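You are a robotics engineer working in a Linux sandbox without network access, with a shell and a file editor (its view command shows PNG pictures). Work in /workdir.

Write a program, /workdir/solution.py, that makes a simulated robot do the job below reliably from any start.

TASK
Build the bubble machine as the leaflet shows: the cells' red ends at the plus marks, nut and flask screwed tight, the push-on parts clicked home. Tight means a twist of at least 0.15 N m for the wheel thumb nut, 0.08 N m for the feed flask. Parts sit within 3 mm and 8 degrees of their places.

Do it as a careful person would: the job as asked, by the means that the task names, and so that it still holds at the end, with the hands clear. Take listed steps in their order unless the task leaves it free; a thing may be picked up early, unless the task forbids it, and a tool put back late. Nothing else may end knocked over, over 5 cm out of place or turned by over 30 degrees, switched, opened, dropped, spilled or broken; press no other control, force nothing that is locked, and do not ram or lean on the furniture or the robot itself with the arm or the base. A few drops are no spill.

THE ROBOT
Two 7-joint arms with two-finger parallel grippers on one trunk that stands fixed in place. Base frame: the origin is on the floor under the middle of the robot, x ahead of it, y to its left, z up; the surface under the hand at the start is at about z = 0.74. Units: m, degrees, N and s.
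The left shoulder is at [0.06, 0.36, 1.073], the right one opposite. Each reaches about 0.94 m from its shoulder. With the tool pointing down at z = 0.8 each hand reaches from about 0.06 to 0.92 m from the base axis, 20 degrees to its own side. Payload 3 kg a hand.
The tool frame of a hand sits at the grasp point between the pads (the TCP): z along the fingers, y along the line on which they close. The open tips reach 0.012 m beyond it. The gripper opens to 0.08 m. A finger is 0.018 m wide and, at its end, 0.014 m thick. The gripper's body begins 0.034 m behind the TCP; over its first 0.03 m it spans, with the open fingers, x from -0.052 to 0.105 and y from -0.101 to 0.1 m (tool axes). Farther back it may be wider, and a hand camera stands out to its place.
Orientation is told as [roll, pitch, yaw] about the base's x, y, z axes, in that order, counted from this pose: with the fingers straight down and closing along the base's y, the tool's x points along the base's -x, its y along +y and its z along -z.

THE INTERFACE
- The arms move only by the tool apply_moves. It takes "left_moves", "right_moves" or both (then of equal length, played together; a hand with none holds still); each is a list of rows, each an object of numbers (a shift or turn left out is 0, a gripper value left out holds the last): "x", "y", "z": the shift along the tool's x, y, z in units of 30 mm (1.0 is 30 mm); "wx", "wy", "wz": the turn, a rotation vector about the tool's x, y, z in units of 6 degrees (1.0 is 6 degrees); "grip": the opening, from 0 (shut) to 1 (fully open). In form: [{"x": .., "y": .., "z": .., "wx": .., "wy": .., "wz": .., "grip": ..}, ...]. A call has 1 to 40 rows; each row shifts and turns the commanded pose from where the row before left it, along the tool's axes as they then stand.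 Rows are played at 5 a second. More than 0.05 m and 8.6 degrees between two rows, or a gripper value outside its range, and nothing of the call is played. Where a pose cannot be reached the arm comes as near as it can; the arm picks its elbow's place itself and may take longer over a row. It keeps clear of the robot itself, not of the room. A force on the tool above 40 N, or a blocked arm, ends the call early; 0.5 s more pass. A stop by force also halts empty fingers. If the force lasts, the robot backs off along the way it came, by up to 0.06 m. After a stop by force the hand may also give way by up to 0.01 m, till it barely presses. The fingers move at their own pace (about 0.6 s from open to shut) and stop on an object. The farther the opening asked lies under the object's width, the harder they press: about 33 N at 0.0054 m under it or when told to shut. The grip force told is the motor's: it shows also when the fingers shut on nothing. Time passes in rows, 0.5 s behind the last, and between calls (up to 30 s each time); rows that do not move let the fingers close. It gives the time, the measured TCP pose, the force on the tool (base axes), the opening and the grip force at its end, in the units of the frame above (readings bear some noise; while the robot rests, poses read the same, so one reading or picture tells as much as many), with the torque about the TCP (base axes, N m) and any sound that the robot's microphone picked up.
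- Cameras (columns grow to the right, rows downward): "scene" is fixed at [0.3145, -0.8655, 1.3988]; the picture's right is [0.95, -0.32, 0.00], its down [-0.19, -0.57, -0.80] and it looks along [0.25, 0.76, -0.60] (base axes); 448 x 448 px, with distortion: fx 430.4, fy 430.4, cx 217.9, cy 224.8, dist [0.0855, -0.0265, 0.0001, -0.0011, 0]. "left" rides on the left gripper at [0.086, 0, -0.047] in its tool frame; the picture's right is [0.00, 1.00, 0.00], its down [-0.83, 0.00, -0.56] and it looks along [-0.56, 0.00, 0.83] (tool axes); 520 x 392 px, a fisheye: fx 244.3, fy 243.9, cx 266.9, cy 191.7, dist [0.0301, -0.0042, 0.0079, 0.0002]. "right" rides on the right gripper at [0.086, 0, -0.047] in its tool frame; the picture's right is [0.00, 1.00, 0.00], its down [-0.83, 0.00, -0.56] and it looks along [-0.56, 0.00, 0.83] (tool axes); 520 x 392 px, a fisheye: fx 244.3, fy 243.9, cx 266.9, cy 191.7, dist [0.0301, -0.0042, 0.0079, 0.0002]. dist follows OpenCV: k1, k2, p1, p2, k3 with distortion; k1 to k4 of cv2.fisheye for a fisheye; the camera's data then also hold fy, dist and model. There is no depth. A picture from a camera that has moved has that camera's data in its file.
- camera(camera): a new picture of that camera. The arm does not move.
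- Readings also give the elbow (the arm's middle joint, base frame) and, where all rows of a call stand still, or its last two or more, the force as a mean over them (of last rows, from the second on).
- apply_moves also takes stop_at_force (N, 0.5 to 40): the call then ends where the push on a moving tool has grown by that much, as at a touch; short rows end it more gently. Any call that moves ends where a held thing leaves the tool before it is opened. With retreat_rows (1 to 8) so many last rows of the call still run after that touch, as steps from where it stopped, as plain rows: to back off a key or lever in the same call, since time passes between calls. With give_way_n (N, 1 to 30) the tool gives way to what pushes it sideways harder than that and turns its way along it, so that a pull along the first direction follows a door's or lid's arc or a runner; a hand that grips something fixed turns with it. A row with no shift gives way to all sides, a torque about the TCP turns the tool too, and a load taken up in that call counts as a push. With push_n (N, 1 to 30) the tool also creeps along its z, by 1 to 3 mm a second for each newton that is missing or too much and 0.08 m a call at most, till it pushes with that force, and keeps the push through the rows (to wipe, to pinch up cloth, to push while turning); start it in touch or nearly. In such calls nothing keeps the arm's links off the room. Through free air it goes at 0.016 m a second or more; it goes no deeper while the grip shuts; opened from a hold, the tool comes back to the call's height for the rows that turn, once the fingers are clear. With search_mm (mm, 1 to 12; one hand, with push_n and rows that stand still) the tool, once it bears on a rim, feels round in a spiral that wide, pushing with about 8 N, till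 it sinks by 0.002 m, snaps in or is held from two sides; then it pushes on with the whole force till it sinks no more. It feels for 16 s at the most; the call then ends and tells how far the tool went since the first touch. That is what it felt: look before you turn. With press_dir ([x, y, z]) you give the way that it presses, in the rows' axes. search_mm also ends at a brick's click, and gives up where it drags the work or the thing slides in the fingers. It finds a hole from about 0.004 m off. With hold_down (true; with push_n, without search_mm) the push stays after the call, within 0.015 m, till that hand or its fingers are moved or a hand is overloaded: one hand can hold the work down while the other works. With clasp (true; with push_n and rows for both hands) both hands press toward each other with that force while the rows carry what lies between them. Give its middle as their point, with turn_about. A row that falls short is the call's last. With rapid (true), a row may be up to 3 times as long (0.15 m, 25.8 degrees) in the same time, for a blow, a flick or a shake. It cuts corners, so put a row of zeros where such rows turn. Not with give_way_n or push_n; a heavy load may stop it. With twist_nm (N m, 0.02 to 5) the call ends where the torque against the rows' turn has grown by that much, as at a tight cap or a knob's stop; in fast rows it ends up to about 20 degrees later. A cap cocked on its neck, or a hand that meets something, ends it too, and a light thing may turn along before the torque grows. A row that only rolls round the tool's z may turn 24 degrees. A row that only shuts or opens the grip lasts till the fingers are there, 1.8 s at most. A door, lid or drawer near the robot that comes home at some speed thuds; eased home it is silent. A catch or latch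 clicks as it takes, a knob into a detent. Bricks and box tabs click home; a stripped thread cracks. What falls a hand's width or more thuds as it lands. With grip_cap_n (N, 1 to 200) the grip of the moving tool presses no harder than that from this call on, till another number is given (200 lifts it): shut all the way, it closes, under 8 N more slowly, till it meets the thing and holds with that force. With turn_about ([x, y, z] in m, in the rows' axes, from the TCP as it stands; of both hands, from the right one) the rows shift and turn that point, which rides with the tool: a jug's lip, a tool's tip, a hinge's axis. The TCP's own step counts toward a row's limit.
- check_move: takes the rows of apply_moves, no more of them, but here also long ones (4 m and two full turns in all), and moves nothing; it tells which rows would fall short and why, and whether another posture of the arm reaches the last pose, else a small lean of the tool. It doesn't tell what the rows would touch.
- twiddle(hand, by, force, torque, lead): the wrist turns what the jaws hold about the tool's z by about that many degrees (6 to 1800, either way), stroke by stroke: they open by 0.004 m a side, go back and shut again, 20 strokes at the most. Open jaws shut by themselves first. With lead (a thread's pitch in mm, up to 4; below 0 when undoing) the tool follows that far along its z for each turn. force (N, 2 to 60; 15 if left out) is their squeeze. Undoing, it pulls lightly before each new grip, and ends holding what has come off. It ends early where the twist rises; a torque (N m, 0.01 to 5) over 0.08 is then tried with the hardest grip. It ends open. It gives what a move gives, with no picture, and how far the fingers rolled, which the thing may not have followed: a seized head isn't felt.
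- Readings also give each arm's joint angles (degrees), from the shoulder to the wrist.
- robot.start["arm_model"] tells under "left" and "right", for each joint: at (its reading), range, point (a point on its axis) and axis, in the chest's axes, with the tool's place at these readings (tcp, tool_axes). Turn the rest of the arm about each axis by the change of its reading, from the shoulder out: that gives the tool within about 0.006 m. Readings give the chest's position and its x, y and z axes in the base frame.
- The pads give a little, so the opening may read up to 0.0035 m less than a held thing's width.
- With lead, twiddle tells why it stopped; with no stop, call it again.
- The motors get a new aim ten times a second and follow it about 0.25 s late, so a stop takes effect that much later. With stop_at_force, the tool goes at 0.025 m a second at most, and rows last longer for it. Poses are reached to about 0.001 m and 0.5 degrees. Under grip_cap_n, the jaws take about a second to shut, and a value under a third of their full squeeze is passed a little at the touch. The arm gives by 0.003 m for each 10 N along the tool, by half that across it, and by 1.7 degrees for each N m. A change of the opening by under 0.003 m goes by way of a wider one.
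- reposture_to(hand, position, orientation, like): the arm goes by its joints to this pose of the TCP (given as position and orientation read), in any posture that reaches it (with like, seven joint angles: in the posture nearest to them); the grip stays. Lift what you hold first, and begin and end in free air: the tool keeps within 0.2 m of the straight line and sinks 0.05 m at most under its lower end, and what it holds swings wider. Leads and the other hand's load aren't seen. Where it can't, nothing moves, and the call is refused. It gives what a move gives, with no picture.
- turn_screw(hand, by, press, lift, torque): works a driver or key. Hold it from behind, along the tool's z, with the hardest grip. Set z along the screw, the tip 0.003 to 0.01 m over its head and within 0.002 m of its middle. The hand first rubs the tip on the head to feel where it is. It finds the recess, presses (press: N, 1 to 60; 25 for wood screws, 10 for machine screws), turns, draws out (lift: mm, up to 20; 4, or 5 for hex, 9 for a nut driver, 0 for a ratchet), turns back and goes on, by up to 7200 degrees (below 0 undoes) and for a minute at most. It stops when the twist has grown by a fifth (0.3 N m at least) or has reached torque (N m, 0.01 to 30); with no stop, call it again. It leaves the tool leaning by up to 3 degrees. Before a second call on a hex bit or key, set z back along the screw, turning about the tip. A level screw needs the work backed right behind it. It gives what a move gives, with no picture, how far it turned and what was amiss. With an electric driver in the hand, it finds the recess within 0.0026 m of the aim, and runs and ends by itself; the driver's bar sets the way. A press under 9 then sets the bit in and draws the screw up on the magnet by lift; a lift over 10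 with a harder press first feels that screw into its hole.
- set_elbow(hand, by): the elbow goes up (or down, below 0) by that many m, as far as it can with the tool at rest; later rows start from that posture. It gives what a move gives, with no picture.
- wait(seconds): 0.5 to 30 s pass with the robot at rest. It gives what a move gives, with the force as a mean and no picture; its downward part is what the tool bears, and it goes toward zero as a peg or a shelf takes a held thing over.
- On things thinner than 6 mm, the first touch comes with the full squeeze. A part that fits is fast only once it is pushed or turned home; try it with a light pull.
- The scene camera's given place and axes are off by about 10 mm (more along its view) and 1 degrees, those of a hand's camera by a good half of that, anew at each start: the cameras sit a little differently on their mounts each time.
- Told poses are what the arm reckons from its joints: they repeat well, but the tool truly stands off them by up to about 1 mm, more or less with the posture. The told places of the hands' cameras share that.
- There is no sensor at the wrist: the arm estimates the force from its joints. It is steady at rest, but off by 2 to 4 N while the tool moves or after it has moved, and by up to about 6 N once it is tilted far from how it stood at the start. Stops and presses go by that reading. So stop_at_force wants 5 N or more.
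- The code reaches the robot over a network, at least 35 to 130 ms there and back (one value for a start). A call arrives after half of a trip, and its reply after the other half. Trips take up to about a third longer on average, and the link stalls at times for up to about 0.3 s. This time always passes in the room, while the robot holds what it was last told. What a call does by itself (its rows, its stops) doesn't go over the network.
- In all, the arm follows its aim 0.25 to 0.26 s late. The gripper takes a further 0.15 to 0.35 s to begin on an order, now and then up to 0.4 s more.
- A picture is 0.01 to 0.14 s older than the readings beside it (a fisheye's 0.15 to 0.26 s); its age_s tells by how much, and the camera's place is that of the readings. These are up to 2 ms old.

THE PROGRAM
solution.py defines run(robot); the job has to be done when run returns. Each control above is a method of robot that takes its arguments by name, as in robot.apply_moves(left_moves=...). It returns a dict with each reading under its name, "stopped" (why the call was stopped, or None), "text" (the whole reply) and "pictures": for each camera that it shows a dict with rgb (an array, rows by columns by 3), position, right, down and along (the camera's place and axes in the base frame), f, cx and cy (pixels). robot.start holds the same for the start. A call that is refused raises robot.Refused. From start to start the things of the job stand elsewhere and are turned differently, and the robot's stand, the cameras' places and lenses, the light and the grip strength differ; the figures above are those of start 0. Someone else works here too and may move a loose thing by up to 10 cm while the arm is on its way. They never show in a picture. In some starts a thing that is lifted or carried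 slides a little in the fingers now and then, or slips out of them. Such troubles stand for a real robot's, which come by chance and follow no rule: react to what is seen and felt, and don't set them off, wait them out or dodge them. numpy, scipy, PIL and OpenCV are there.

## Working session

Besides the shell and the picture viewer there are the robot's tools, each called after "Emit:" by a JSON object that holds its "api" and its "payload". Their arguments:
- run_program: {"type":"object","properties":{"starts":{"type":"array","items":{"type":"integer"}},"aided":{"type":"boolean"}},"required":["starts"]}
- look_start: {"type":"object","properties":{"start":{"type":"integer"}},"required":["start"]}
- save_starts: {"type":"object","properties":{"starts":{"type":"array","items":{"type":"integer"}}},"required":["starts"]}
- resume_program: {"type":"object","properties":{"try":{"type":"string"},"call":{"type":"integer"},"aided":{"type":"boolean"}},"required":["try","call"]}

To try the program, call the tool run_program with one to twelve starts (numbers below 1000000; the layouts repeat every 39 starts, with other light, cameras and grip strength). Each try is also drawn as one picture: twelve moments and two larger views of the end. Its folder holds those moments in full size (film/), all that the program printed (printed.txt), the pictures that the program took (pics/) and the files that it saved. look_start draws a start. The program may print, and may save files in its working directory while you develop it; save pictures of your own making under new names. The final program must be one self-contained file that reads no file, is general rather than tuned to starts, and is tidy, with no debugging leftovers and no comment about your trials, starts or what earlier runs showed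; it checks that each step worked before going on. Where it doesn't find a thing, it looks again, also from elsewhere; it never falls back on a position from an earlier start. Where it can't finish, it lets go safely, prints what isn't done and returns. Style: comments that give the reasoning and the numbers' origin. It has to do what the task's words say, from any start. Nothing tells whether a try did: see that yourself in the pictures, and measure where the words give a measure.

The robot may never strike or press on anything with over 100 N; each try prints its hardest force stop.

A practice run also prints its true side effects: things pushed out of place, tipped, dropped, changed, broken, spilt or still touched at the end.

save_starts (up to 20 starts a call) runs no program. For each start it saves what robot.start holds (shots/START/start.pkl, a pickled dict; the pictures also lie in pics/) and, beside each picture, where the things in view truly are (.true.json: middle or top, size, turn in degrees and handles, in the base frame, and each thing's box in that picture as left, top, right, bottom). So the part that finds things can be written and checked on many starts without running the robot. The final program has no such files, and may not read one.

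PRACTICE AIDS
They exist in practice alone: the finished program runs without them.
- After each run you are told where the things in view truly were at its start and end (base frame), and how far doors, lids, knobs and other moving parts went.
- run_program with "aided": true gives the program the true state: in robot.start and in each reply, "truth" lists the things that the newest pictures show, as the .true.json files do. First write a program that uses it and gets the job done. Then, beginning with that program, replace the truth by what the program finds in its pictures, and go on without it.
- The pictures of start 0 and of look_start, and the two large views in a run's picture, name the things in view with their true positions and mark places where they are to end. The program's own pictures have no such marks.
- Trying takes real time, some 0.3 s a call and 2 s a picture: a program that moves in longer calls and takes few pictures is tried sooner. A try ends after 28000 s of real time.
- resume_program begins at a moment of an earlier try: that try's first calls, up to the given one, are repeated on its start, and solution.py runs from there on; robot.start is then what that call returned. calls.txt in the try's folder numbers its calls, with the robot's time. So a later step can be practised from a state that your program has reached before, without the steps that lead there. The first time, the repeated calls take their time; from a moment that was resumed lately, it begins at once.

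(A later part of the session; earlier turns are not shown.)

```bash
cd /workdir; cat src/00_head.py src/10_geometry.py src/20_shapes.py src/30_paints.py src/35_models.py src/37_kinds.py
```

```text
import collections
import contextlib
import dataclasses
import functools
import itertools
import math

import cv2
import numpy as np
from scipy.ndimage import gaussian_filter
from scipy.spatial import KDTree
from scipy.spatial.transform import Rotation
# ---------------------------------------------------------------- geometry

MM = 0.001
UP = np.array([0.0, 0.0, 1.0])
HAND_DOWN = np.diag([-1.0, 1.0, -1.0])      # the tool's axes at roll = pitch = yaw = 0


def frame(at=(0, 0, 0), axes=None):
    """A pose as a 4 x 4 matrix."""
    pose = np.eye(4)
    pose[:3, 3] = at
    if axes is not None:
        pose[:3, :3] = axes
    return pose


def turn(axis, degrees):
    """The rotation by so many degrees about "x", "y" or "z"."""
    i = "xyz".index(axis)
    j, k = (i + 1) % 3, (i + 2) % 3
    c, s = math.cos(math.radians(degrees)), math.sin(math.radians(degrees))
    matrix = np.eye(3)
    matrix[j, j], matrix[j, k], matrix[k, j], matrix[k, k] = c, -s, s, c
    return matrix


def upright(x, y, z, yaw=0.0):
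    return frame((x, y, z), turn("z", yaw))


def inverse(pose):
    return frame(-pose[:3, :3].T @ pose[:3, 3], pose[:3, :3].T)


def carry(pose, points):
    """Points given in the frame of a pose, told in the frame outside it."""
    return np.asarray(points) @ pose[:3, :3].T + pose[:3, 3]


def shifted(pose, by):
    return frame(pose[:3, 3] + by, pose[:3, :3])


def raised(pose, height):
    return shifted(pose, height * UP)


def nudge(step):
    """The pose for six numbers: a shift and a rotation vector."""
    return frame(step[:3], Rotation.from_rotvec(step[3:6]).as_matrix())


def twist_of(pose):
    return np.r_[pose[:3, 3], Rotation.from_matrix(pose[:3, :3]).as_rotvec()]


def gap(a, b):
    """How far two poses are apart: metres and degrees."""
    cosine = (np.trace(a[:3, :3].T @ b[:3, :3]) - 1) / 2
    return float(np.linalg.norm(a[:3, 3] - b[:3, 3])), math.degrees(math.acos(min(1.0, max(-1.0, cosine))))


def yaw_of(pose):
    return math.degrees(math.atan2(pose[1, 0], pose[0, 0]))


def lean_of(pose):
    return math.degrees(math.acos(min(1.0, max(-1.0, pose[2, 2]))))


def wrap(degrees, period=360.0):
    return (degrees + period / 2) % period - period / 2


def unit(vectors):
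    vectors = np.asarray(vectors, float)
    return vectors / np.maximum(np.linalg.norm(vectors, axis=-1, keepdims=True), 1e-12)
# ---------------------------------------------------------------- shapes

def block(paint, x, y, z, yaw=0.0, roll=0.0):
    """A box, given by its (low, high) spans in mm; it rolls about its own middle and yaws about the origin."""
    spans = np.array([x, y, z], float) * MM
    return dict(paint=paint, half=(spans[:, 1] - spans[:, 0]) / 2,
                middle=turn("z", yaw) @ spans.mean(axis=1), axes=turn("z", yaw) @ turn("x", roll))


def lathe(paint, outline, x=0.0, y=0.0):
    """A turned piece: a closed outline of (radius, height) in mm about an upright axis through x, y."""
    return dict(paint=paint, outline=np.array(outline, float) * MM, axis=np.array([x, y, 0.0]) * MM)


def rod(paint, radius, low, high, x=0.0, y=0.0):
    return lathe(paint, [(0, low), (radius, low), (radius, high), (0, high)], x, y)


def tube(paint, bore, radius, low, high, x=0.0, y=0.0):
    return lathe(paint, [(bore, low), (radius, low), (radius, high), (bore, high)], x, y)


def square_tube(paint, inner, outer, low, high, x=0.0, y=0.0):
    """Four walls; inner and outer are the half widths along x and y."""
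    z = (low, high)
    return ([block(paint, sorted((x + s * inner[0], x + s * outer[0])), (y - outer[1], y + outer[1]), z)
             for s in (-1, 1)]
            + [block(paint, (x - inner[0], x + inner[0]), sorted((y + s * inner[1], y + s * outer[1])), z)
               for s in (-1, 1)])


class Shape:
    """A rigid thing made of boxes and turned pieces: it can be hit by rays and lists its edges."""

    EDGE_STEP = 1.5 * MM        # about 3 px in a close look, so that neighbouring samples are independent

    def __init__(self, *pieces):
        self.boxes = [p for p in pieces if "half" in p]
        self.lathes = [p for p in pieces if "outline" in p]
        # A band is one side of an outline, swept about its axis: x, y, r0, z0, r1, z1.
        bands, self.band_paints = [], []
        for piece in self.lathes:
            for a, b in zip(piece["outline"], np.roll(piece["outline"], -1, axis=0)):
                if a[0] > 0 or b[0] > 0:
                    bands.append([*piece["axis"][:2], *a, *b])
                    self.band_paints.append(piece["paint"])
        self.bands = np.array(bands).reshape(-1, 6)
        self.paints = [p["paint"] for p in self.boxes] + self.band_paints
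        self.crease_points, self.crease_ways = self._creases()
        self.low, self.high = self.crease_points.min(axis=0), self.crease_points.max(axis=0)
        self.middle = (self.low + self.high) / 2
        self.radius = float(np.linalg.norm(self.crease_points - self.middle, axis=1).max()) + MM

    def _spread(self, length):
        count = max(2, int(length / self.EDGE_STEP + 0.37))
        return (np.arange(count) + 0.5) / count

    def _creases(self):
        points, ways = [], []
        for box in self.boxes:
            for i in range(3):
                along = 2 * self._spread(2 * box["half"][i]) - 1
                for signs in itertools.product((-1, 1), repeat=2):
                    local = np.tile(np.insert(np.array(signs, float), i, 0), (len(along), 1))
                    local[:, i] = along
                    points.append(box["middle"] + (local * box["half"]) @ box["axes"].T)
                    ways.append(np.tile(box["axes"][:, i], (len(along), 1)))
        for piece in self.lathes:
            for radius, z in piece["outline"]:
                if radius > 0:
                    a = 2 * np.pi * self._spread(2 * np.pi * radius)
                    points.append(piece["axis"] + np.c_[radius * np.cos(a), radius * np.sin(a), np.full(len(a), z)])
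                    ways.append(np.c_[-np.sin(a), np.cos(a), np.zeros(len(a))])
        return np.concatenate(points), np.concatenate(ways)

    def skin(self):
        """Points all over the surface, close enough that no finger fits between them."""
        step = max(5 * MM, self.radius / 22)

        def line(low, high):
            return np.linspace(low, high, math.ceil(abs(high - low) / step) + 1)

        points = []
        for box in self.boxes:
            grid = np.stack(np.meshgrid(*(line(-half, half) for half in box["half"])), axis=-1).reshape(-1, 3)
            points.append(box["middle"] + grid[(abs(grid) == box["half"]).any(axis=1)] @ box["axes"].T)
        for x, y, r0, z0, r1, z1 in self.bands:
            for share in line(0, math.hypot(r1 - r0, z1 - z0))[:-1] / math.hypot(r1 - r0, z1 - z0):
                radius = r0 + share * (r1 - r0)
                a = np.linspace(0, 2 * np.pi, 4 * math.ceil(radius / (2.5 * MM)) + 2)[:-1]
                points.append(np.c_[x + radius * np.cos(a), y + radius * np.sin(a), np.full(len(a), z0 + share * (z1 - z0))])
        return np.concatenate(points)

    def edges(self, eye):
        """Points and directions of all creases, and of the round sides' outlines as seen from the eye."""
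        points, ways = [self.crease_points], [self.crease_ways]
        for x, y, r0, z0, r1, z1 in self.bands:
            if abs(z1 - z0) < MM:
                continue
            away = math.hypot(eye[0] - x, eye[1] - y)
            radius_at_eye = r0 + (r1 - r0) * (eye[2] - z0) / (z1 - z0)
            if away <= abs(radius_at_eye):
                continue
            share = self._spread(abs(z1 - z0))[:, None]
            for side in (-1, 1):
                a = math.atan2(eye[1] - y, eye[0] - x) + side * math.acos(radius_at_eye / away)
                start = np.array([x + r0 * math.cos(a), y + r0 * math.sin(a), z0])
                end = np.array([x + r1 * math.cos(a), y + r1 * math.sin(a), z1])
                points.append(start + share * (end - start))
                ways.append(np.tile(unit(end - start), (len(share), 1)))
        return np.concatenate(points), np.concatenate(ways)

    def cast(self, pose, eye, rays):
        """For unit rays from the eye to the shape at a pose: the distance to the first hit, the piece hit, its normal."""
        eye, rays = carry(inverse(pose), eye), rays @ pose[:3, :3]
        depth, piece, normal = np.full(len(rays), np.inf), np.full(len(rays), -1), np.zeros((len(rays), 3))

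        def aimed_at(middle, radius):
            to = middle - eye
            return np.flatnonzero(rays @ to >= math.sqrt(to @ to - radius ** 2) if to @ to > radius ** 2
                                  else np.ones(len(rays), bool))

        def keep(which, t, index, normals):
            nearer = (t > 0) & (t < depth[which])
            depth[which[nearer]], piece[which[nearer]], normal[which[nearer]] = t[nearer], index, normals[nearer]

        with np.errstate(divide="ignore", invalid="ignore"):
            for index, box in enumerate(self.boxes):
                which = aimed_at(box["middle"], np.linalg.norm(box["half"]))
                if len(which):
                    start, way = (eye - box["middle"]) @ box["axes"], rays[which] @ box["axes"]
                    a, b = (-box["half"] - start) / way, (box["half"] - start) / way
                    enter, leave = np.minimum(a, b), np.maximum(a, b).min(axis=1)
                    keep(which, np.where(enter.max(axis=1) < leave, enter.max(axis=1), -1), index,
                         box["axes"].T[enter.argmax(axis=1)])
            for index, (x, y, r0, z0, r1, z1) in enumerate(self.bands, len(self.boxes)):
                which = aimed_at(np.array([x, y, (z0 + z1) / 2]), math.hypot(max(r0, r1), (z1 - z0) / 2))
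                if not len(which):
                    continue
                start, way = eye - (x, y, z0), rays[which]
                if z0 == z1:
                    t = -start[2] / way[:, 2]
                    r = np.hypot(start[0] + t * way[:, 0], start[1] + t * way[:, 1])
                    keep(which, np.where((r - r0) * (r - r1) <= 0, t, -1), index, np.tile(UP, (len(which), 1)))
                    continue
                slope = (r1 - r0) / (z1 - z0)
                r = r0 + slope * start[2]
                a = way[:, 0] ** 2 + way[:, 1] ** 2 - (slope * way[:, 2]) ** 2
                b = way[:, :2] @ start[:2] - r * slope * way[:, 2]
                root = np.sqrt(b * b - a * (start[:2] @ start[:2] - r * r))
                for t in ((-b - root) / a, (-b + root) / a):
                    hit = start + t[:, None] * way
                    keep(which, np.where(hit[:, 2] * (hit[:, 2] - (z1 - z0)) <= 0, t, -1), index,
                         unit(np.c_[unit(hit[:, :2]), np.full(len(t), -slope)]))
        if {"mirror", "steel"} <= set(self.paints):
            # Bright metal shows the table where it turns a ray downward; elsewhere it shows the room, like any steel.
            upward = (rays - 2 * (rays * normal).sum(axis=1, keepdims=True) * normal) @ pose[2, :3] > 0
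            piece[upward & (piece >= 0) & (np.array(self.paints)[piece] == "mirror")] = self.paints.index("steel")
        return depth, piece, normal @ pose[:3, :3].T
# Colours as the logarithm of red, green and blue over those of the table top, read off the parts' upper faces; then
# by how much a face may be darker and lighter than that.
PAINTS = {
    "table": (0.0, 0.0, 0.0, 1.0, 0.6),
    "black": (-0.53, -0.64, -0.5, 1.0, 0.25),
    "blue": (-0.98, -0.47, 0.22, 1.2, 0.35),
    "green": (-0.45, 0.1, -0.31, 0.65, 0.35),
    "grey": (-0.08, -0.18, -0.01, 0.9, 0.35),
    "label": (0.52, 0.44, 0.64, 0.6, 0.35),
    "mirror": (-0.42, -0.44, -0.42, 0.5, 0.2),        # bright metal that shows the table
    "olive": (-0.15, 0.14, -0.41, 0.95, 0.3),
    "orange": (0.43, -0.31, -0.87, 0.8, 0.4),
    "pink": (0.46, -0.12, 0.19, 0.95, 0.3),
    "purple": (-0.02, -0.48, 0.35, 0.8, 0.3),
    "red": (0.45, -0.8, -0.79, 0.85, 0.45),
    "sheen": (-0.53, -0.64, -0.5, 1.0, 0.65),         # a smooth black face, which may catch a lamp
    "sky": (0.32, 0.41, 0.73, 0.5, 0.3),
    "steel": (0.14, 0.04, 0.2, 0.6, 0.8),
    "teal": (-1.0, -0.15, -0.03, 1.2, 0.35),
    "white": (0.62, 0.48, 0.59, 0.65, 0.45),
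    "wood": (0.3, -0.08, -0.32, 1.0, 0.35),
    "yellow": (0.58, 0.28, -0.9, 0.75, 0.4),
}
# ---------------------------------------------------------------- the kit
# Sizes are in mm, measured by fitting these models to close pictures; rounded corners make some look a little under
# size. A part's frame sits in the middle of its underside, or under its socket. The base's x runs toward the post;
# the wheel's row and the cells' row lie along it.

DECK = 20.0                                 # the top of the base's plate
WHEEL_ROW, CELL_ROW = 25.1, -42.8
MOTOR_AT, GEARBOX_AT, DISH_AT, POST_AT, KNOB_AT = -86.6, -11.5, 63.5, 115.5, -109.6
CELLS_AT = (-44.7, 21.5)
PIN_CIRCLE = 32.0                           # the radius on which the hub's six pins stand
RACK_TOP = 6.0
CUP_AT = POST_AT - DISH_AT                  # the arm reaches from the post to over the wick


def base_shape(plate_only=False):
    top = 19.2
    pieces = [block("purple", (-133, 133), (-69.4, 69.4), (3.5, top))]
    if plate_only:
        return Shape(*pieces)
    pieces += [block("purple", (POST_AT - 7.9, POST_AT + 7.9), (WHEEL_ROW - 7.9, WHEEL_ROW + 7.9), (top, 91.4)),
               block("purple", (POST_AT - 4, POST_AT + 4), (WHEEL_ROW - 4, WHEEL_ROW + 4), (91.4, 104)),
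               tube("purple", 12.9, 15.8, top, 31.2, MOTOR_AT, WHEEL_ROW),
               tube("purple", 21, 24.55, top, 27.2, MOTOR_AT, WHEEL_ROW),
               tube("purple", 27.1, 29.45, top, 25.2, DISH_AT, WHEEL_ROW),
               *square_tube("purple", (18.6, 12.6), (21.35, 15.35), top, 31, GEARBOX_AT, WHEEL_ROW),
               rod("steel", 3, top, 31.3, KNOB_AT, CELL_ROW)]
    ink = (top, top + 0.1)
    for x in CELLS_AT:
        pieces.append(block("white", (x + 16.8, x + 19.2), (-68.5, -58.5), ink))        # the upright of the plus
        for s in (-1, 1):
            pieces.append(block("white", (x + s * 18 - 5, x + s * 18 + 5), (-64.7, -62.3), ink))
            pieces.append(block("purple", sorted((x + s * 26, x + s * 28.3)), (CELL_ROW - 12.45, CELL_ROW + 12.45),
                                (top, 31.4)))
            pieces += [block("purple", sorted((x + s * 17, x + s * 23)),
                             sorted((CELL_ROW + t * 7.85, CELL_ROW + t * 10.15)), (top, 26.6)) for t in (-1, 1)]
    return Shape(*pieces)


def bossed_disc(paint, bore, radius, thickness, boss, height):
    return lathe(paint, [(bore, 0), (radius, 0), (radius, thickness), (boss, thickness), (boss, height), (bore, height)])


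SHAPES = {
    "base": base_shape(),
    "plate": base_shape(plate_only=True),
    "cell": Shape(rod("green", 6.8, 0, 38.7), rod("red", 6.8, 38.7, 48.6), rod("mirror", 2.6, 48.6, 50)),
    "knob": Shape(lathe("black", [(0, 11.5), (3.5, 11.5), (3.5, 0), (10.5, 0), (10.5, 11.3), (11, 11.8), (11, 16.4),
                                  (9.6, 18), (0, 18)]), rod("sheen", 9.6, 18, 18.05)),
    "cover": Shape(*square_tube("white", (62.8, 13.3), (65.3, 15.8), 0.4, 17.9),
                   block("white", (-65.3, 65.3), (-15.8, 15.8), (17.9, 19.9))),
    "gearbox": Shape(block("yellow", (-18.1, 18.1), (-12.05, 12.05), (0.5, 39.7)), rod("white", 9.1, 39.7, 57.8),
                     rod("mirror", 4, 57.8, 75.8), rod("mirror", 3, 75.8, 91)),
    "motor": Shape(rod("black", 12, 1.2, 4.8), rod("mirror", 11.6, 0.4, 1.2), rod("mirror", 12, 4.8, 25.2),
                   rod("steel", 2, 25.2, 38)),
    "fan": Shape(rod("orange", 7.6, 0, 23.5),
                 *[block("orange", (7, 22), (-7.5, 7.5), (5.8, 6.4), yaw=72 * k, roll=29.6) for k in range(5)]),
    "dish": Shape(lathe("blue", [(0, 0.8), (26.1, 0.8), (26.1, 25.7), (23.1, 25.7), (23.1, 4), (17.3, 4), (17.3, 13.3),
                                 (13.5, 13.3), (13.5, 4), (0, 4)])),
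    # The duct's inside looks teal from either end, as if it had a floor halfway; the grille's ring marks its top.
    "duct": Shape(tube("teal", 25.5, 28.5, 0.3, 55.7), rod("teal", 25.5, 27, 29), tube("teal", 12, 14, 53.7, 55.7)),
    "wick": Shape(rod("olive", 13, 1.7, 51.6)),
    "hub": Shape(bossed_disc("white", 4.1, 41.05, 3.5, 10.9, 17.8),
                 *[block("white", (PIN_CIRCLE - 3.05, PIN_CIRCLE + 3.05), (-3.05, 3.05), (3.5, 15.7), yaw=60 * k)
                   for k in range(6)]),
    "wand": Shape(*square_tube("pink", (3.4, 3.4), (7, 7), 0, 13.9), block("pink", (7, 26.9), (-2.9, 2.9), (0, 3.2)),
                  tube("pink", 12, 16.8, 0, 3.1, 43.4)),
    "nut": Shape(bossed_disc("red", 2.5, 29.65, 2.05, 13.55, 16.85)),
    "arm": Shape(*square_tube("grey", (4.4, 4.4), (8.9, 8.9), 0, 15.8), block("grey", (8.9, 38), (-5.8, 5.8), (0, 7.7)),
                 lathe("grey", [(2, 0), (14.7, 0), (14.7, 16), (10.5, 16), (10.5, 4), (2, 4)], CUP_AT)),
    # The label goes only part of the way round, so it is left out.
    "flask": Shape(rod("yellow", 9, 0, 15.3),
                   lathe("sky", [(0, 15.3), (10, 15.3), (15, 21), (17, 24), (17, 58.5), (15.5, 60), (0, 60)])),
    "stand": Shape(block("wood", (-28, 28), (-28, 28), (0, 18))),
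    "rack": Shape(block("wood", (-40, 40), (-35, 35), (0, RACK_TOP)),
                  *[block("wood", (x - 1.5, x + 1.5), (y - 3, y + 3), (RACK_TOP, 10))
                    for x in (-32, -14, 14, 32) for y in (-20, 20)]),
    # An A3 sheet that leans back by 24 degrees; its frame sits under the middle of its foot, with y to the back.
    "leaflet": Shape(block("white", (-217.5, 217.5), (62, 64), (-13.4, 296.6), roll=-24)),
}


@functools.cache
def wheel_shape(pins):
    """The hub with wands on some of its pins. Their sockets show its turn; their rings have too much play for that."""
    pieces = [piece for pin in pins for piece in (
        block("pink", (PIN_CIRCLE - 7, PIN_CIRCLE + 7), (-7, 7), (3.5, 17.4), yaw=60 * pin),
        block("pink", (PIN_CIRCLE + 7, PIN_CIRCLE + 17), (-2.9, 2.9), (3.2, 6.4), yaw=60 * pin))]
    return Shape(*SHAPES["hub"].boxes, *SHAPES["hub"].lathes, *pieces)


@functools.cache
def gripper_shape(opening):
    """The gripper in the tool's frame, at an opening in mm, a little larger than pictures and touch show it."""
    pieces = [block("white", (-23, 23), (-104, 104), (-66, -34)), block("white", (-32, 32), (-104, 104), (-105, -66)),
              block("black", (-53, -28), (-17, 17), (-80, -44))]
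    for s in (-1, 1):
        for paint, half, inner, outer, z in (("black", 9.5, 0, 14.5, (-10, 12)), ("white", 10, 4, 19, (-10, -2)),
                                             ("white", 11, 4, 27, (-34, -10))):
            pieces.append(block(paint, (-half, half), sorted((s * (opening / 2 + inner), s * (opening / 2 + outer))), z))
    return Shape(*pieces)


def fingertip_shape(opening):
    """The faces of the fingertips that the camera sees: a black pad on a white backing, at an opening in mm."""
    return Shape(*[block(paint, (8, 9), sorted((s * (opening / 2 + inner), s * (opening / 2 + outer))), (-9, 9.8))
                   for s in (-1, 1) for paint, inner, outer in (("black", 0, 9.8), ("white", 9.8, 14.3))])
@dataclasses.dataclass(frozen=True)
class Kind:
    """What the robot knows of one sort of part. Lengths are in mm, in the part's frame."""

    name: str
    paint: str                  # the paint to look for first
    repeat: int                 # it looks and fits the same after this turn about its z; 0 for a round part
    rests: tuple                # the ways it may lie, from the one it is mounted in to the farthest from that
    grip: tuple = (0, 0, 0)     # where the TCP goes to mount it
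    width: float = 0.0          # what the fingers then close on
    depth: float = 0.0          # how far it slides home from where it may first touch the machine
    across: tuple = (0,)        # the yaws of the tool that suit the grip, apart from the part's own repeats
    snaps: bool = False         # whether it is a push-on part that clicks home
    lead: float = 0.0           # how far a screwed part sinks in one turn,
    torque: float = 0.0         # and the N m to tighten it with: a third more than the task asks
    squeeze: float = 30.0       # N


# A way to lie is the lean of a part's z and its roll about that; the odd ones follow from the shapes' hulls.
UPRIGHT, ON_SIDE, ON_FLANK, ON_END, UPSIDE_DOWN = (0, 0), (90, 0), (90, 90), (90, 180), (180, 0)
# The fingertips reach 12 mm beyond the TCP, so each grip is high enough for them to clear what lies below.
KINDS = {
    "cell": Kind("battery cell", "green", 0, (ON_SIDE, UPRIGHT), (-6.5, 0, 25), 13.6, 11.5, (0, 180)),
    "knob": Kind("speed knob", "black", 0, (UPRIGHT, ON_SIDE, UPSIDE_DOWN), (0, 0, 15), 22, 11.5, snaps=True),
    "cover": Kind("battery cover", "white", 180, (UPRIGHT, ON_END, ON_FLANK, UPSIDE_DOWN), (0, 0, 16), 31.6, 14,
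                  snaps=True),
    "gearbox": Kind("wheel gearbox", "yellow", 180, (UPRIGHT, ON_SIDE, ON_FLANK, (107, 0)), (0, 0, 59), 18, 11,
                    (0, 30, 60, 90, 120, 150)),
    "motor": Kind("fan motor", "steel", 0, (UPRIGHT, ON_SIDE), (0, 0, 26), 24, 11.5, snaps=True),
    "fan": Kind("fan", "orange", 72, (UPRIGHT, (129, 20)), (0, 0, 25.5), 15.4, 12, (0, 18, 36, 54), snaps=True),
    "dish": Kind("drip dish", "blue", 0, (UPRIGHT, ON_SIDE, UPSIDE_DOWN), (0, 0, 24), 52, 5.5),
    "duct": Kind("air duct", "teal", 0, (UPRIGHT, ON_SIDE, UPSIDE_DOWN), (0, 0, 50), 57, 50, snaps=True),
    "wick": Kind("foam wick", "olive", 0, (UPRIGHT, ON_SIDE), (0, 0, 48), 26, 9.5, squeeze=15),
    "hub": Kind("wheel hub", "white", 60, (UPRIGHT, UPSIDE_DOWN), (0, 0, 19), 21.8, 33),
    "wand": Kind("bubble wand", "pink", 360, (UPRIGHT, ON_END, (90, 101), (90, -101), (169, 0)), (2, 0, 14), 14, 13,
                 (0, 180)),
    "nut": Kind("wheel thumb nut", "red", 0, (UPRIGHT, UPSIDE_DOWN), (0, 0, 17.5), 27, 15, lead=1, torque=0.2),
    "arm": Kind("feed arm", "grey", 360, (UPRIGHT, ON_END, (90, 96), (90, -96), UPSIDE_DOWN), (0, 0, 14.5), 17.8, 12,
                (0, 180), snaps=True),
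    "flask": Kind("feed flask", "sky", 0, (UPRIGHT, ON_SIDE, UPSIDE_DOWN), (0, 0, 50), 34, 12, lead=3, torque=0.11),
    "stand": Kind("flask stand", "wood", 90, (UPRIGHT,)),
    "rack": Kind("cell rack", "wood", 180, (UPRIGHT,)),
}


def tipped(way):
    return frame(axes=turn("y", way[0]) @ turn("z", way[1]))


def resting(kind, way, x, y, yaw):
    """The pose of a thing that touches the table lying one way, with its middle over x, y."""
    shape, pose = SHAPES[kind], tipped(way)
    middle = carry(pose, shape.middle)
    lowest = carry(pose, shape.crease_points)[:, 2].min() if way[0] else 0
    return upright(x, y, TABLE_Z, yaw) @ shifted(pose, -np.array([middle[0], middle[1], lowest]))


def resting_poses(kind, ways, x, y):
    """All the poses that it may have there, 12 degrees apart."""
    return [resting(kind, way, x, y, yaw) for way in ways
            for yaw in range(0, 360 if way[0] % 180 else KINDS[kind].repeat or 1, 12)]


def end_over_end(kind, pose):
    """A pose turned over about the part's middle."""
    middle = SHAPES[kind].middle
    return pose @ frame(middle, turn("x", 180)) @ frame(-middle)


def settled(kind, pose):
    """A fitted pose without what pictures can't tell: a lean of a few degrees, a mm of height, a round part's roll."""
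    lean, shape = lean_of(pose), SHAPES[kind]
    if kind == "wick" and lean > 96:                # both of its ends are alike
        return settled(kind, end_over_end(kind, pose))
    if lean > 174:
        return end_over_end(kind, settled(kind, end_over_end(kind, pose)))
    middle, bearing = carry(pose, shape.middle), math.degrees(math.atan2(pose[1, 2], pose[0, 2]))
    if lean < 6:
        level = frame(middle, turn("z", yaw_of(pose))) @ frame(-shape.middle)
        return level if level[2, 3] > TABLE_Z + 2.5 * MM else upright(*level[:2, 3], TABLE_Z, yaw_of(pose))
    if kind == "cell" and abs(lean - 90) < 3 and middle[2] < TABLE_Z + 16 * MM:
        level = resting(kind, ON_SIDE, *middle[:2], bearing)
        return raised(level, RACK_TOP * MM if middle[2] - level[2, 3] > RACK_TOP / 2 * MM else 0)
    if not KINDS[kind].repeat:
        pose = frame(middle, turn("z", bearing) @ turn("y", lean)) @ frame(-shape.middle)
    return raised(pose, max(0, TABLE_Z - carry(pose, shape.crease_points)[:, 2].min()))


def misfit(kind, pose, seat):
    """How a part's middle lies from its place at a seat, in mm, and by how many degrees it is turned from it."""
    middle, repeat, local = SHAPES[kind].middle, KINDS[kind].repeat, inverse(seat) @ pose
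    return ((carry(pose, middle) - carry(seat, middle)) / MM,
            math.hypot(lean_of(local), wrap(yaw_of(local), repeat) if repeat else 0))


def mounting_plan():
    """The leaflet's steps in their order: the sort of part, what it goes on, and the seats there that take one each."""
    def seat(x, y, z, yaw=0.0):
        return upright(x * MM, y * MM, z * MM, yaw)

    # A cell's z points to its red end, and the plus marks are at the post's side.
    return [("cell", "base", [seat(x - 25, CELL_ROW, DECK + 7) @ tipped(ON_SIDE) for x in CELLS_AT]),
            ("knob", "base", [seat(KNOB_AT, CELL_ROW, DECK)]),
            ("cover", "base", [seat(np.mean(CELLS_AT), CELL_ROW, DECK)]),
            ("gearbox", "base", [seat(GEARBOX_AT, WHEEL_ROW, DECK)]),
            ("motor", "base", [seat(MOTOR_AT, WHEEL_ROW, DECK)]),
            ("fan", "base", [seat(MOTOR_AT, WHEEL_ROW, DECK + 26)]),
            ("dish", "base", [seat(DISH_AT, WHEEL_ROW, DECK)]),
            ("duct", "base", [seat(MOTOR_AT, WHEEL_ROW, DECK)]),
            ("wick", "dish", [seat(0, 0, 4)]),
            ("hub", "gearbox", [seat(0, 0, 58)]),
            ("wand", "hub", [seat(0, 0, 3.5, 60 * k) @ seat(PIN_CIRCLE, 0, 0) for k in range(6)]),
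            ("nut", "hub", [seat(0, 0, 18)]),
            ("arm", "base", [seat(POST_AT, WHEEL_ROW, 92, 180)]),
            ("flask", "arm", [seat(CUP_AT, 0, 4)])]
```

```bash
cd /workdir; cat src/60_hand.py; ls runs/013_start42; ls runs/013_start42/film
```

```text
# ---------------------------------------------------------------- hands

SHOULDERS = {"left": np.array([0.06, 0.36, 1.073]), "right": np.array([0.06, -0.36, 1.073])}
SIDES = {"left": 1.0, "right": -1.0}
FULL_OPENING = 80.0                     # mm
ROW_SHIFT, ROW_TURN = 0.03, 6.0         # the units of a row
BRISK, STEADY, GENTLE = 0.045, 0.02, 0.005      # metres a row; the limit is 0.05
TOUCH = 7.0                             # N: safely over the 4 N by which the force reading wanders in motion
# By the arm's model: the lengths from shoulder to elbow and on to the wrist, how far the last joint lies beside the
# wrist, and where it lies in the tool's frame.
UPPER_ARM, FOREARM, WRIST_OFFSET, LAST_JOINT = 0.3266, 0.3928, 0.088, (0, 0, -0.21)
FOLDED = 0.226                          # the wrist's least distance from the shoulder, 5 degrees before the elbow's stop


def tool_pose(at, yaw, pitch=0.0):
    """The tool at a point, turned by yaw; a pitch above 0 raises the camera's side."""
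    return frame(at, turn("z", yaw) @ turn("y", pitch) @ HAND_DOWN)


def backed(tool, distance):
    """A tool's pose drawn back along its fingers."""
    return tool @ frame((0, 0, -distance))


def split_turn(axes):
    """A tool's axes as a yaw and the rotation vector, in the room's axes, of the tilt that follows it."""
    _, _, z, w = Rotation.from_matrix(axes @ HAND_DOWN).as_quat()
    yaw = math.degrees(2 * math.atan2(z, w))
    return yaw, Rotation.from_matrix(axes @ HAND_DOWN @ turn("z", -yaw)).as_rotvec()


class Trouble(Exception):
    """A step that didn't work."""


class Hand:
    """One arm with its gripper and camera. Openings are in mm."""

    def __init__(self, robot, side, readings):
        self.robot, self.side, self.readings = robot, side, readings
        self.lens = Lens(robot.start["pictures"][side])
        self.rest = tool_pose((0.36, 0.56 * SIDES[side], 1.06), 0)      # high up and out of the other hand's way
        self.aim = self.pose            # rows count from the pose last commanded, not from the one reached
        self.part = None                # what it holds,
        self.hold = None                # that part's pose in the tool's frame,
        self.width = 0.0                # and the opening at which the fingers stopped on it

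    def read(self, name):
        return np.array(self.readings[f"{self.side}_{name}"], float)

    @property
    def pose(self):
        axes = Rotation.from_euler("xyz", self.read("orientation"), degrees=True).as_matrix()
        return frame(self.read("position"), axes @ HAND_DOWN)

    @property
    def opening(self):
        return float(self.read("gripper_width")) / MM

    @property
    def load(self):
        """What it holds, as a list of bodies."""
        return [(self.part.shape, self.pose @ self.hold)] if self.part else []

    def easy_yaw(self, point):
        """The tool's yaw at a point with the last joint in the middle of its range of -209 to 119 degrees."""
        out = point[:2] - SHOULDERS[self.side][:2]
        return math.degrees(math.atan2(out[1], out[0])) - 45 * SIDES[self.side]

    def wrist_turn(self, pose):
        """How far the last joint is from the middle of its range at a pose, with the elbow up."""
        return wrap(split_turn(pose[:3, :3])[0] - self.easy_yaw(pose[:3, 3]))

    def posture(self, pose):
        """The seven joint angles at a pose with the elbow on top, and the wrist's distance from the shoulder."""
        mirror = np.array([1, -SIDES[self.side], 1])
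        out, along = (carry(pose, LAST_JOINT) - SHOULDERS[self.side]) * mirror, pose[:3, 2] * mirror
        forearm = out
        for _ in range(3):          # the offset lies in the plane of forearm and tool, so the two settle together
            wrist = out - WRIST_OFFSET * unit(forearm - (forearm @ along) * along)
            span = math.hypot(*wrist)
            upper, lower = (math.degrees(math.acos(wrist[2] / span) + sign * math.acos(
                min(1.0, max(-1.0, (own ** 2 + span ** 2 - other ** 2) / (2 * own * span)))))
                for sign, own, other in ((-1, UPPER_ARM, FOREARM), (1, FOREARM, UPPER_ARM)))
            # Both links are cranked at the elbow, by 14.6 and 12.1 degrees.
            swing, upper, lower = math.degrees(math.atan2(wrist[1], wrist[0])), upper - 14.6, lower + 12.1
            axes = turn("z", swing) @ turn("y", lower)
            forearm = axes[:, 2]
        x, y, z = along @ axes
        twist, bend = math.degrees(math.atan2(y, x)), math.degrees(math.atan2(math.hypot(x, y), z))
        x, y, _ = (pose[:3, 1] * mirror * mirror[1]) @ axes @ turn("z", twist) @ turn("y", bend)
        return np.array([swing, upper, 0, lower - upper, twist, bend, wrap(math.degrees(math.atan2(-x, y)) + 45) - 45]), span

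    def leeway(self, pose):
        """How far a pose may shift outward and inward before the arm is at a limit, in m; and the last joint's turn.

        Inward the arm folds up, or the forearm comes into line with the tool, where a tilt would spin the wrist round;
        an upright tool passes that by. A degree counts as 2 mm, and a bend to the side for less than one downward.
        """
        (*_, twist, bend, roll), span = self.posture(pose)
        bend *= math.cos(math.radians(twist)) + 0.6 * abs(math.sin(math.radians(twist)))
        bend += 2 * max(0, lean_of(pose) - 160)
        return UPPER_ARM + FOREARM - span, min(span - FOLDED, 2 * MM * bend), abs(roll + 45)

    def strain(self, pose):
        """A cost that grows toward the limits of arm and wrist at a pose and on the way in, and is endless beyond."""
        # Far over on the other side it would meet the other arm, even with that at rest.
        across = max(0, *(-SIDES[self.side] * carry(pose, np.array([(0, 0, 0), LAST_JOINT]))[:, 1]))
        if across > 0.34:
            return math.inf
        *slacks, roll = self.leeway(pose)
        if min(slacks) < 8 * MM or roll > 152:
            return math.inf
        slack, roll = min(*slacks, *self.leeway(backed(pose, 0.05))[:2]), max(roll, abs(self.wrist_turn(pose)))
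        if slack < 8 * MM or roll > 152:
            return math.inf
        return (0.02 / slack) ** 2 + (roll / 110) ** 4 + (across / 0.22) ** 4

    def within_reach(self, pose, spare=0.03):
        """The pose, shifted level toward the shoulder or away from it as far as need be."""
        step = 5 * MM * unit((pose[:3, 3] - SHOULDERS[self.side]) * (1, 1, 0))
        for _ in range(60):
            outward, inward, _ = self.leeway(pose)
            if min(outward, inward) > spare or inward < spare < outward < spare + 5 * MM:
                break
            pose = shifted(pose, -step if outward < spare else step)
        return pose

    def path(self, line, pace, spin=8.0, ease=True):
        """Poses a row apart along a line of poses; the yaw goes the way round that the wrist allows."""
        values = np.array([[*pose[:3, 3], self.easy_yaw(pose[:3, 3]) + self.wrist_turn(pose), *split_turn(pose[:3, :3])[1]]
                           for pose in line])
        changes = np.diff(values, axis=0)
        small = np.array([gap(a, b)[1] < 12 for a, b in itertools.pairwise(line)])
        changes[small, 3] = wrap(changes[small, 3])
        values[1:] = values[0] + np.cumsum(changes, axis=0)
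        angles = abs(changes[:, 3]) + np.degrees(np.linalg.norm(changes[:, 4:], axis=1))
        marks = np.r_[0, np.cumsum(np.maximum(np.linalg.norm(changes[:, :3], axis=1) / pace, angles / spin))]
        count = max(1, math.ceil(marks[-1]))
        steps = np.ones(count) if count < 3 or not ease else np.r_[0.5, np.ones(count - 1), 0.6, 0.25]
        rows = np.transpose([np.interp(np.cumsum(steps) / steps.sum() * marks[-1], marks, column) for column in values.T])
        return [frame(v[:3], Rotation.from_rotvec(v[4:]).as_matrix() @ turn("z", v[3]) @ HAND_DOWN) for v in rows]

    def call(self, name, **arguments):
        """Calls one of the robot's controls, notes the readings, and checks that a held part is still there."""
        before = self.pose[:3, 3]
        reply = getattr(self.robot, name)(**arguments)
        self.readings.update(reply)
        if self.part and (self.opening < 0.7 * self.width or "left the tool" in reply["text"]):
            part, self.part, back = self.part, None, before - self.pose[:3, 3]
            # The fingers take a moment to shut and the arm to stop, so it fell a little way back.
            part.lose(self.pose[:3, 3] + unit(back) * min(0.1, np.linalg.norm(back)))
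            raise Trouble(f"{part} slipped out of the fingers")
        return reply

    def play(self, poses, opening=None, **options):
        """Plays poses as rows, 40 to a call, and returns the last reply."""
        scale = np.repeat([ROW_SHIFT, math.radians(ROW_TURN)], 3)
        for first in range(0, len(poses), 40):
            batch = poses[first:first + 40]
            rows = [dict(zip(("x", "y", "z", "wx", "wy", "wz"), map(float, twist_of(inverse(a) @ b) / scale)))
                    for a, b in zip([self.aim, *batch], batch)]
            if opening is not None:
                rows[0]["grip"] = float(np.clip(opening / FULL_OPENING, 0, 1))
            reply = self.call("apply_moves", **{self.side + "_moves": rows}, **options)
            off, turned = gap(batch[-1], self.pose)
            # The arm lands within 0.3 mm of its aim, so half of a small miss is taken for an error in the aim.
            share = 1.0 if reply["stopped"] or "push_n" in options or off > MM or turned > 1 else 0.5
            self.aim = batch[-1] @ nudge(share * twist_of(inverse(batch[-1]) @ self.pose))
            if reply["stopped"] or off > 0.01:
                break
        return reply

    def move(self, *legs, pace=BRISK, opening=None, **options):
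        """Moves along legs, each a pose or a line of poses, and eases off at the end of each."""
        poses = [self.aim]
        for leg in legs:
            poses += self.path([poses[-1], *np.reshape(leg, (-1, 4, 4))], pace)
        return self.play(poses[1:], opening, **options)

    def feel(self, goal):
        """Moves slowly toward a pose till it touches something."""
        return self.move(goal, pace=GENTLE, stop_at_force=TOUCH)

    def press(self, force, **options):
        """Pushes straight down with a force for a second, or as long as a search takes."""
        way = [float(value) for value in -self.aim[2, :3]]
        return self.play([self.aim] * 5, push_n=force, press_dir=way, **options)

    def raise_elbow(self):
        """The elbow sags sideways over many moves, which uses up the last joint's range; this puts it back on top."""
        shoulder = SHOULDERS[self.side]
        aside = np.cross(unit((carry(self.pose, LAST_JOINT) - shoulder) * (1, 1, 0)), self.read("elbow") - shoulder)[2]
        if abs(aside) > 0.09:
            before = self.pose  # dev
            self.call("set_elbow", hand=self.side, by=0.3)
            self.aim = self.pose
            note("  elbow", self.side, aside, np.cross(unit((carry(self.pose, LAST_JOINT) - shoulder) * (1, 1, 0)), self.read("elbow") - shoulder)[2], gap(before, self.pose)[0] / MM)  # dev

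    def awry(self):
        """By how many degrees a joint has wound away from the posture with the elbow on top."""
        return abs(self.read("joint angles") - self.posture(self.pose)[0]).max()

    def untangle(self):
        """Takes the arm up to its rest, as far as it gets, and there by its joints to the usual posture."""
        self.move(self.within_reach(raised(self.aim, max(0, self.rest[2, 3] - self.aim[2, 3]))), self.rest)
        note("  UNTANGLE", self.side, self.read("joint angles"), self.pose[:3, 3] / MM)  # dev
        with contextlib.suppress(self.robot.Refused):
            self.call("reposture_to", hand=self.side, position=self.rest[:3, 3].tolist(), orientation=[0, 0, 0],
                      like=self.posture(self.rest)[0].tolist())
        self.aim = self.pose
        note("    now", self.read("joint angles"), self.pose[:3, 3] / MM)  # dev

    def unwind(self):
        """Rolls the tool back from the end of the last joint's range, where screwing leaves it."""
        wound = SIDES[self.side] * (self.read("joint angles")[6] + 45)
        rolls = np.arange(8, abs(wound) - 70, 8)
        if len(rolls):
            self.play([self.aim @ upright(0, 0, 0, math.copysign(roll, wound)) for roll in rolls])

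    def look(self):
        """A picture from where the hand stands. It may be 0.26 s old, so the hand first rests."""
        self.call("wait", seconds=0.5)
        picture = self.robot.camera(camera=self.side)["pictures"][self.side]
        return View(picture, self.lens, self.pose, self.opening * MM)
calls.txt
film
film.png
log.pkl
notes.txt
pics
printed.txt
solution.py
state.pkl
00_0s.png
01_41s.png
02_70s.png
03_142s.png
04_215s.png
05_267s.png
06_376s.png
07_470s.png
08_645s.png
09_884s.png
10_1015s.png
11_1167s.png
```

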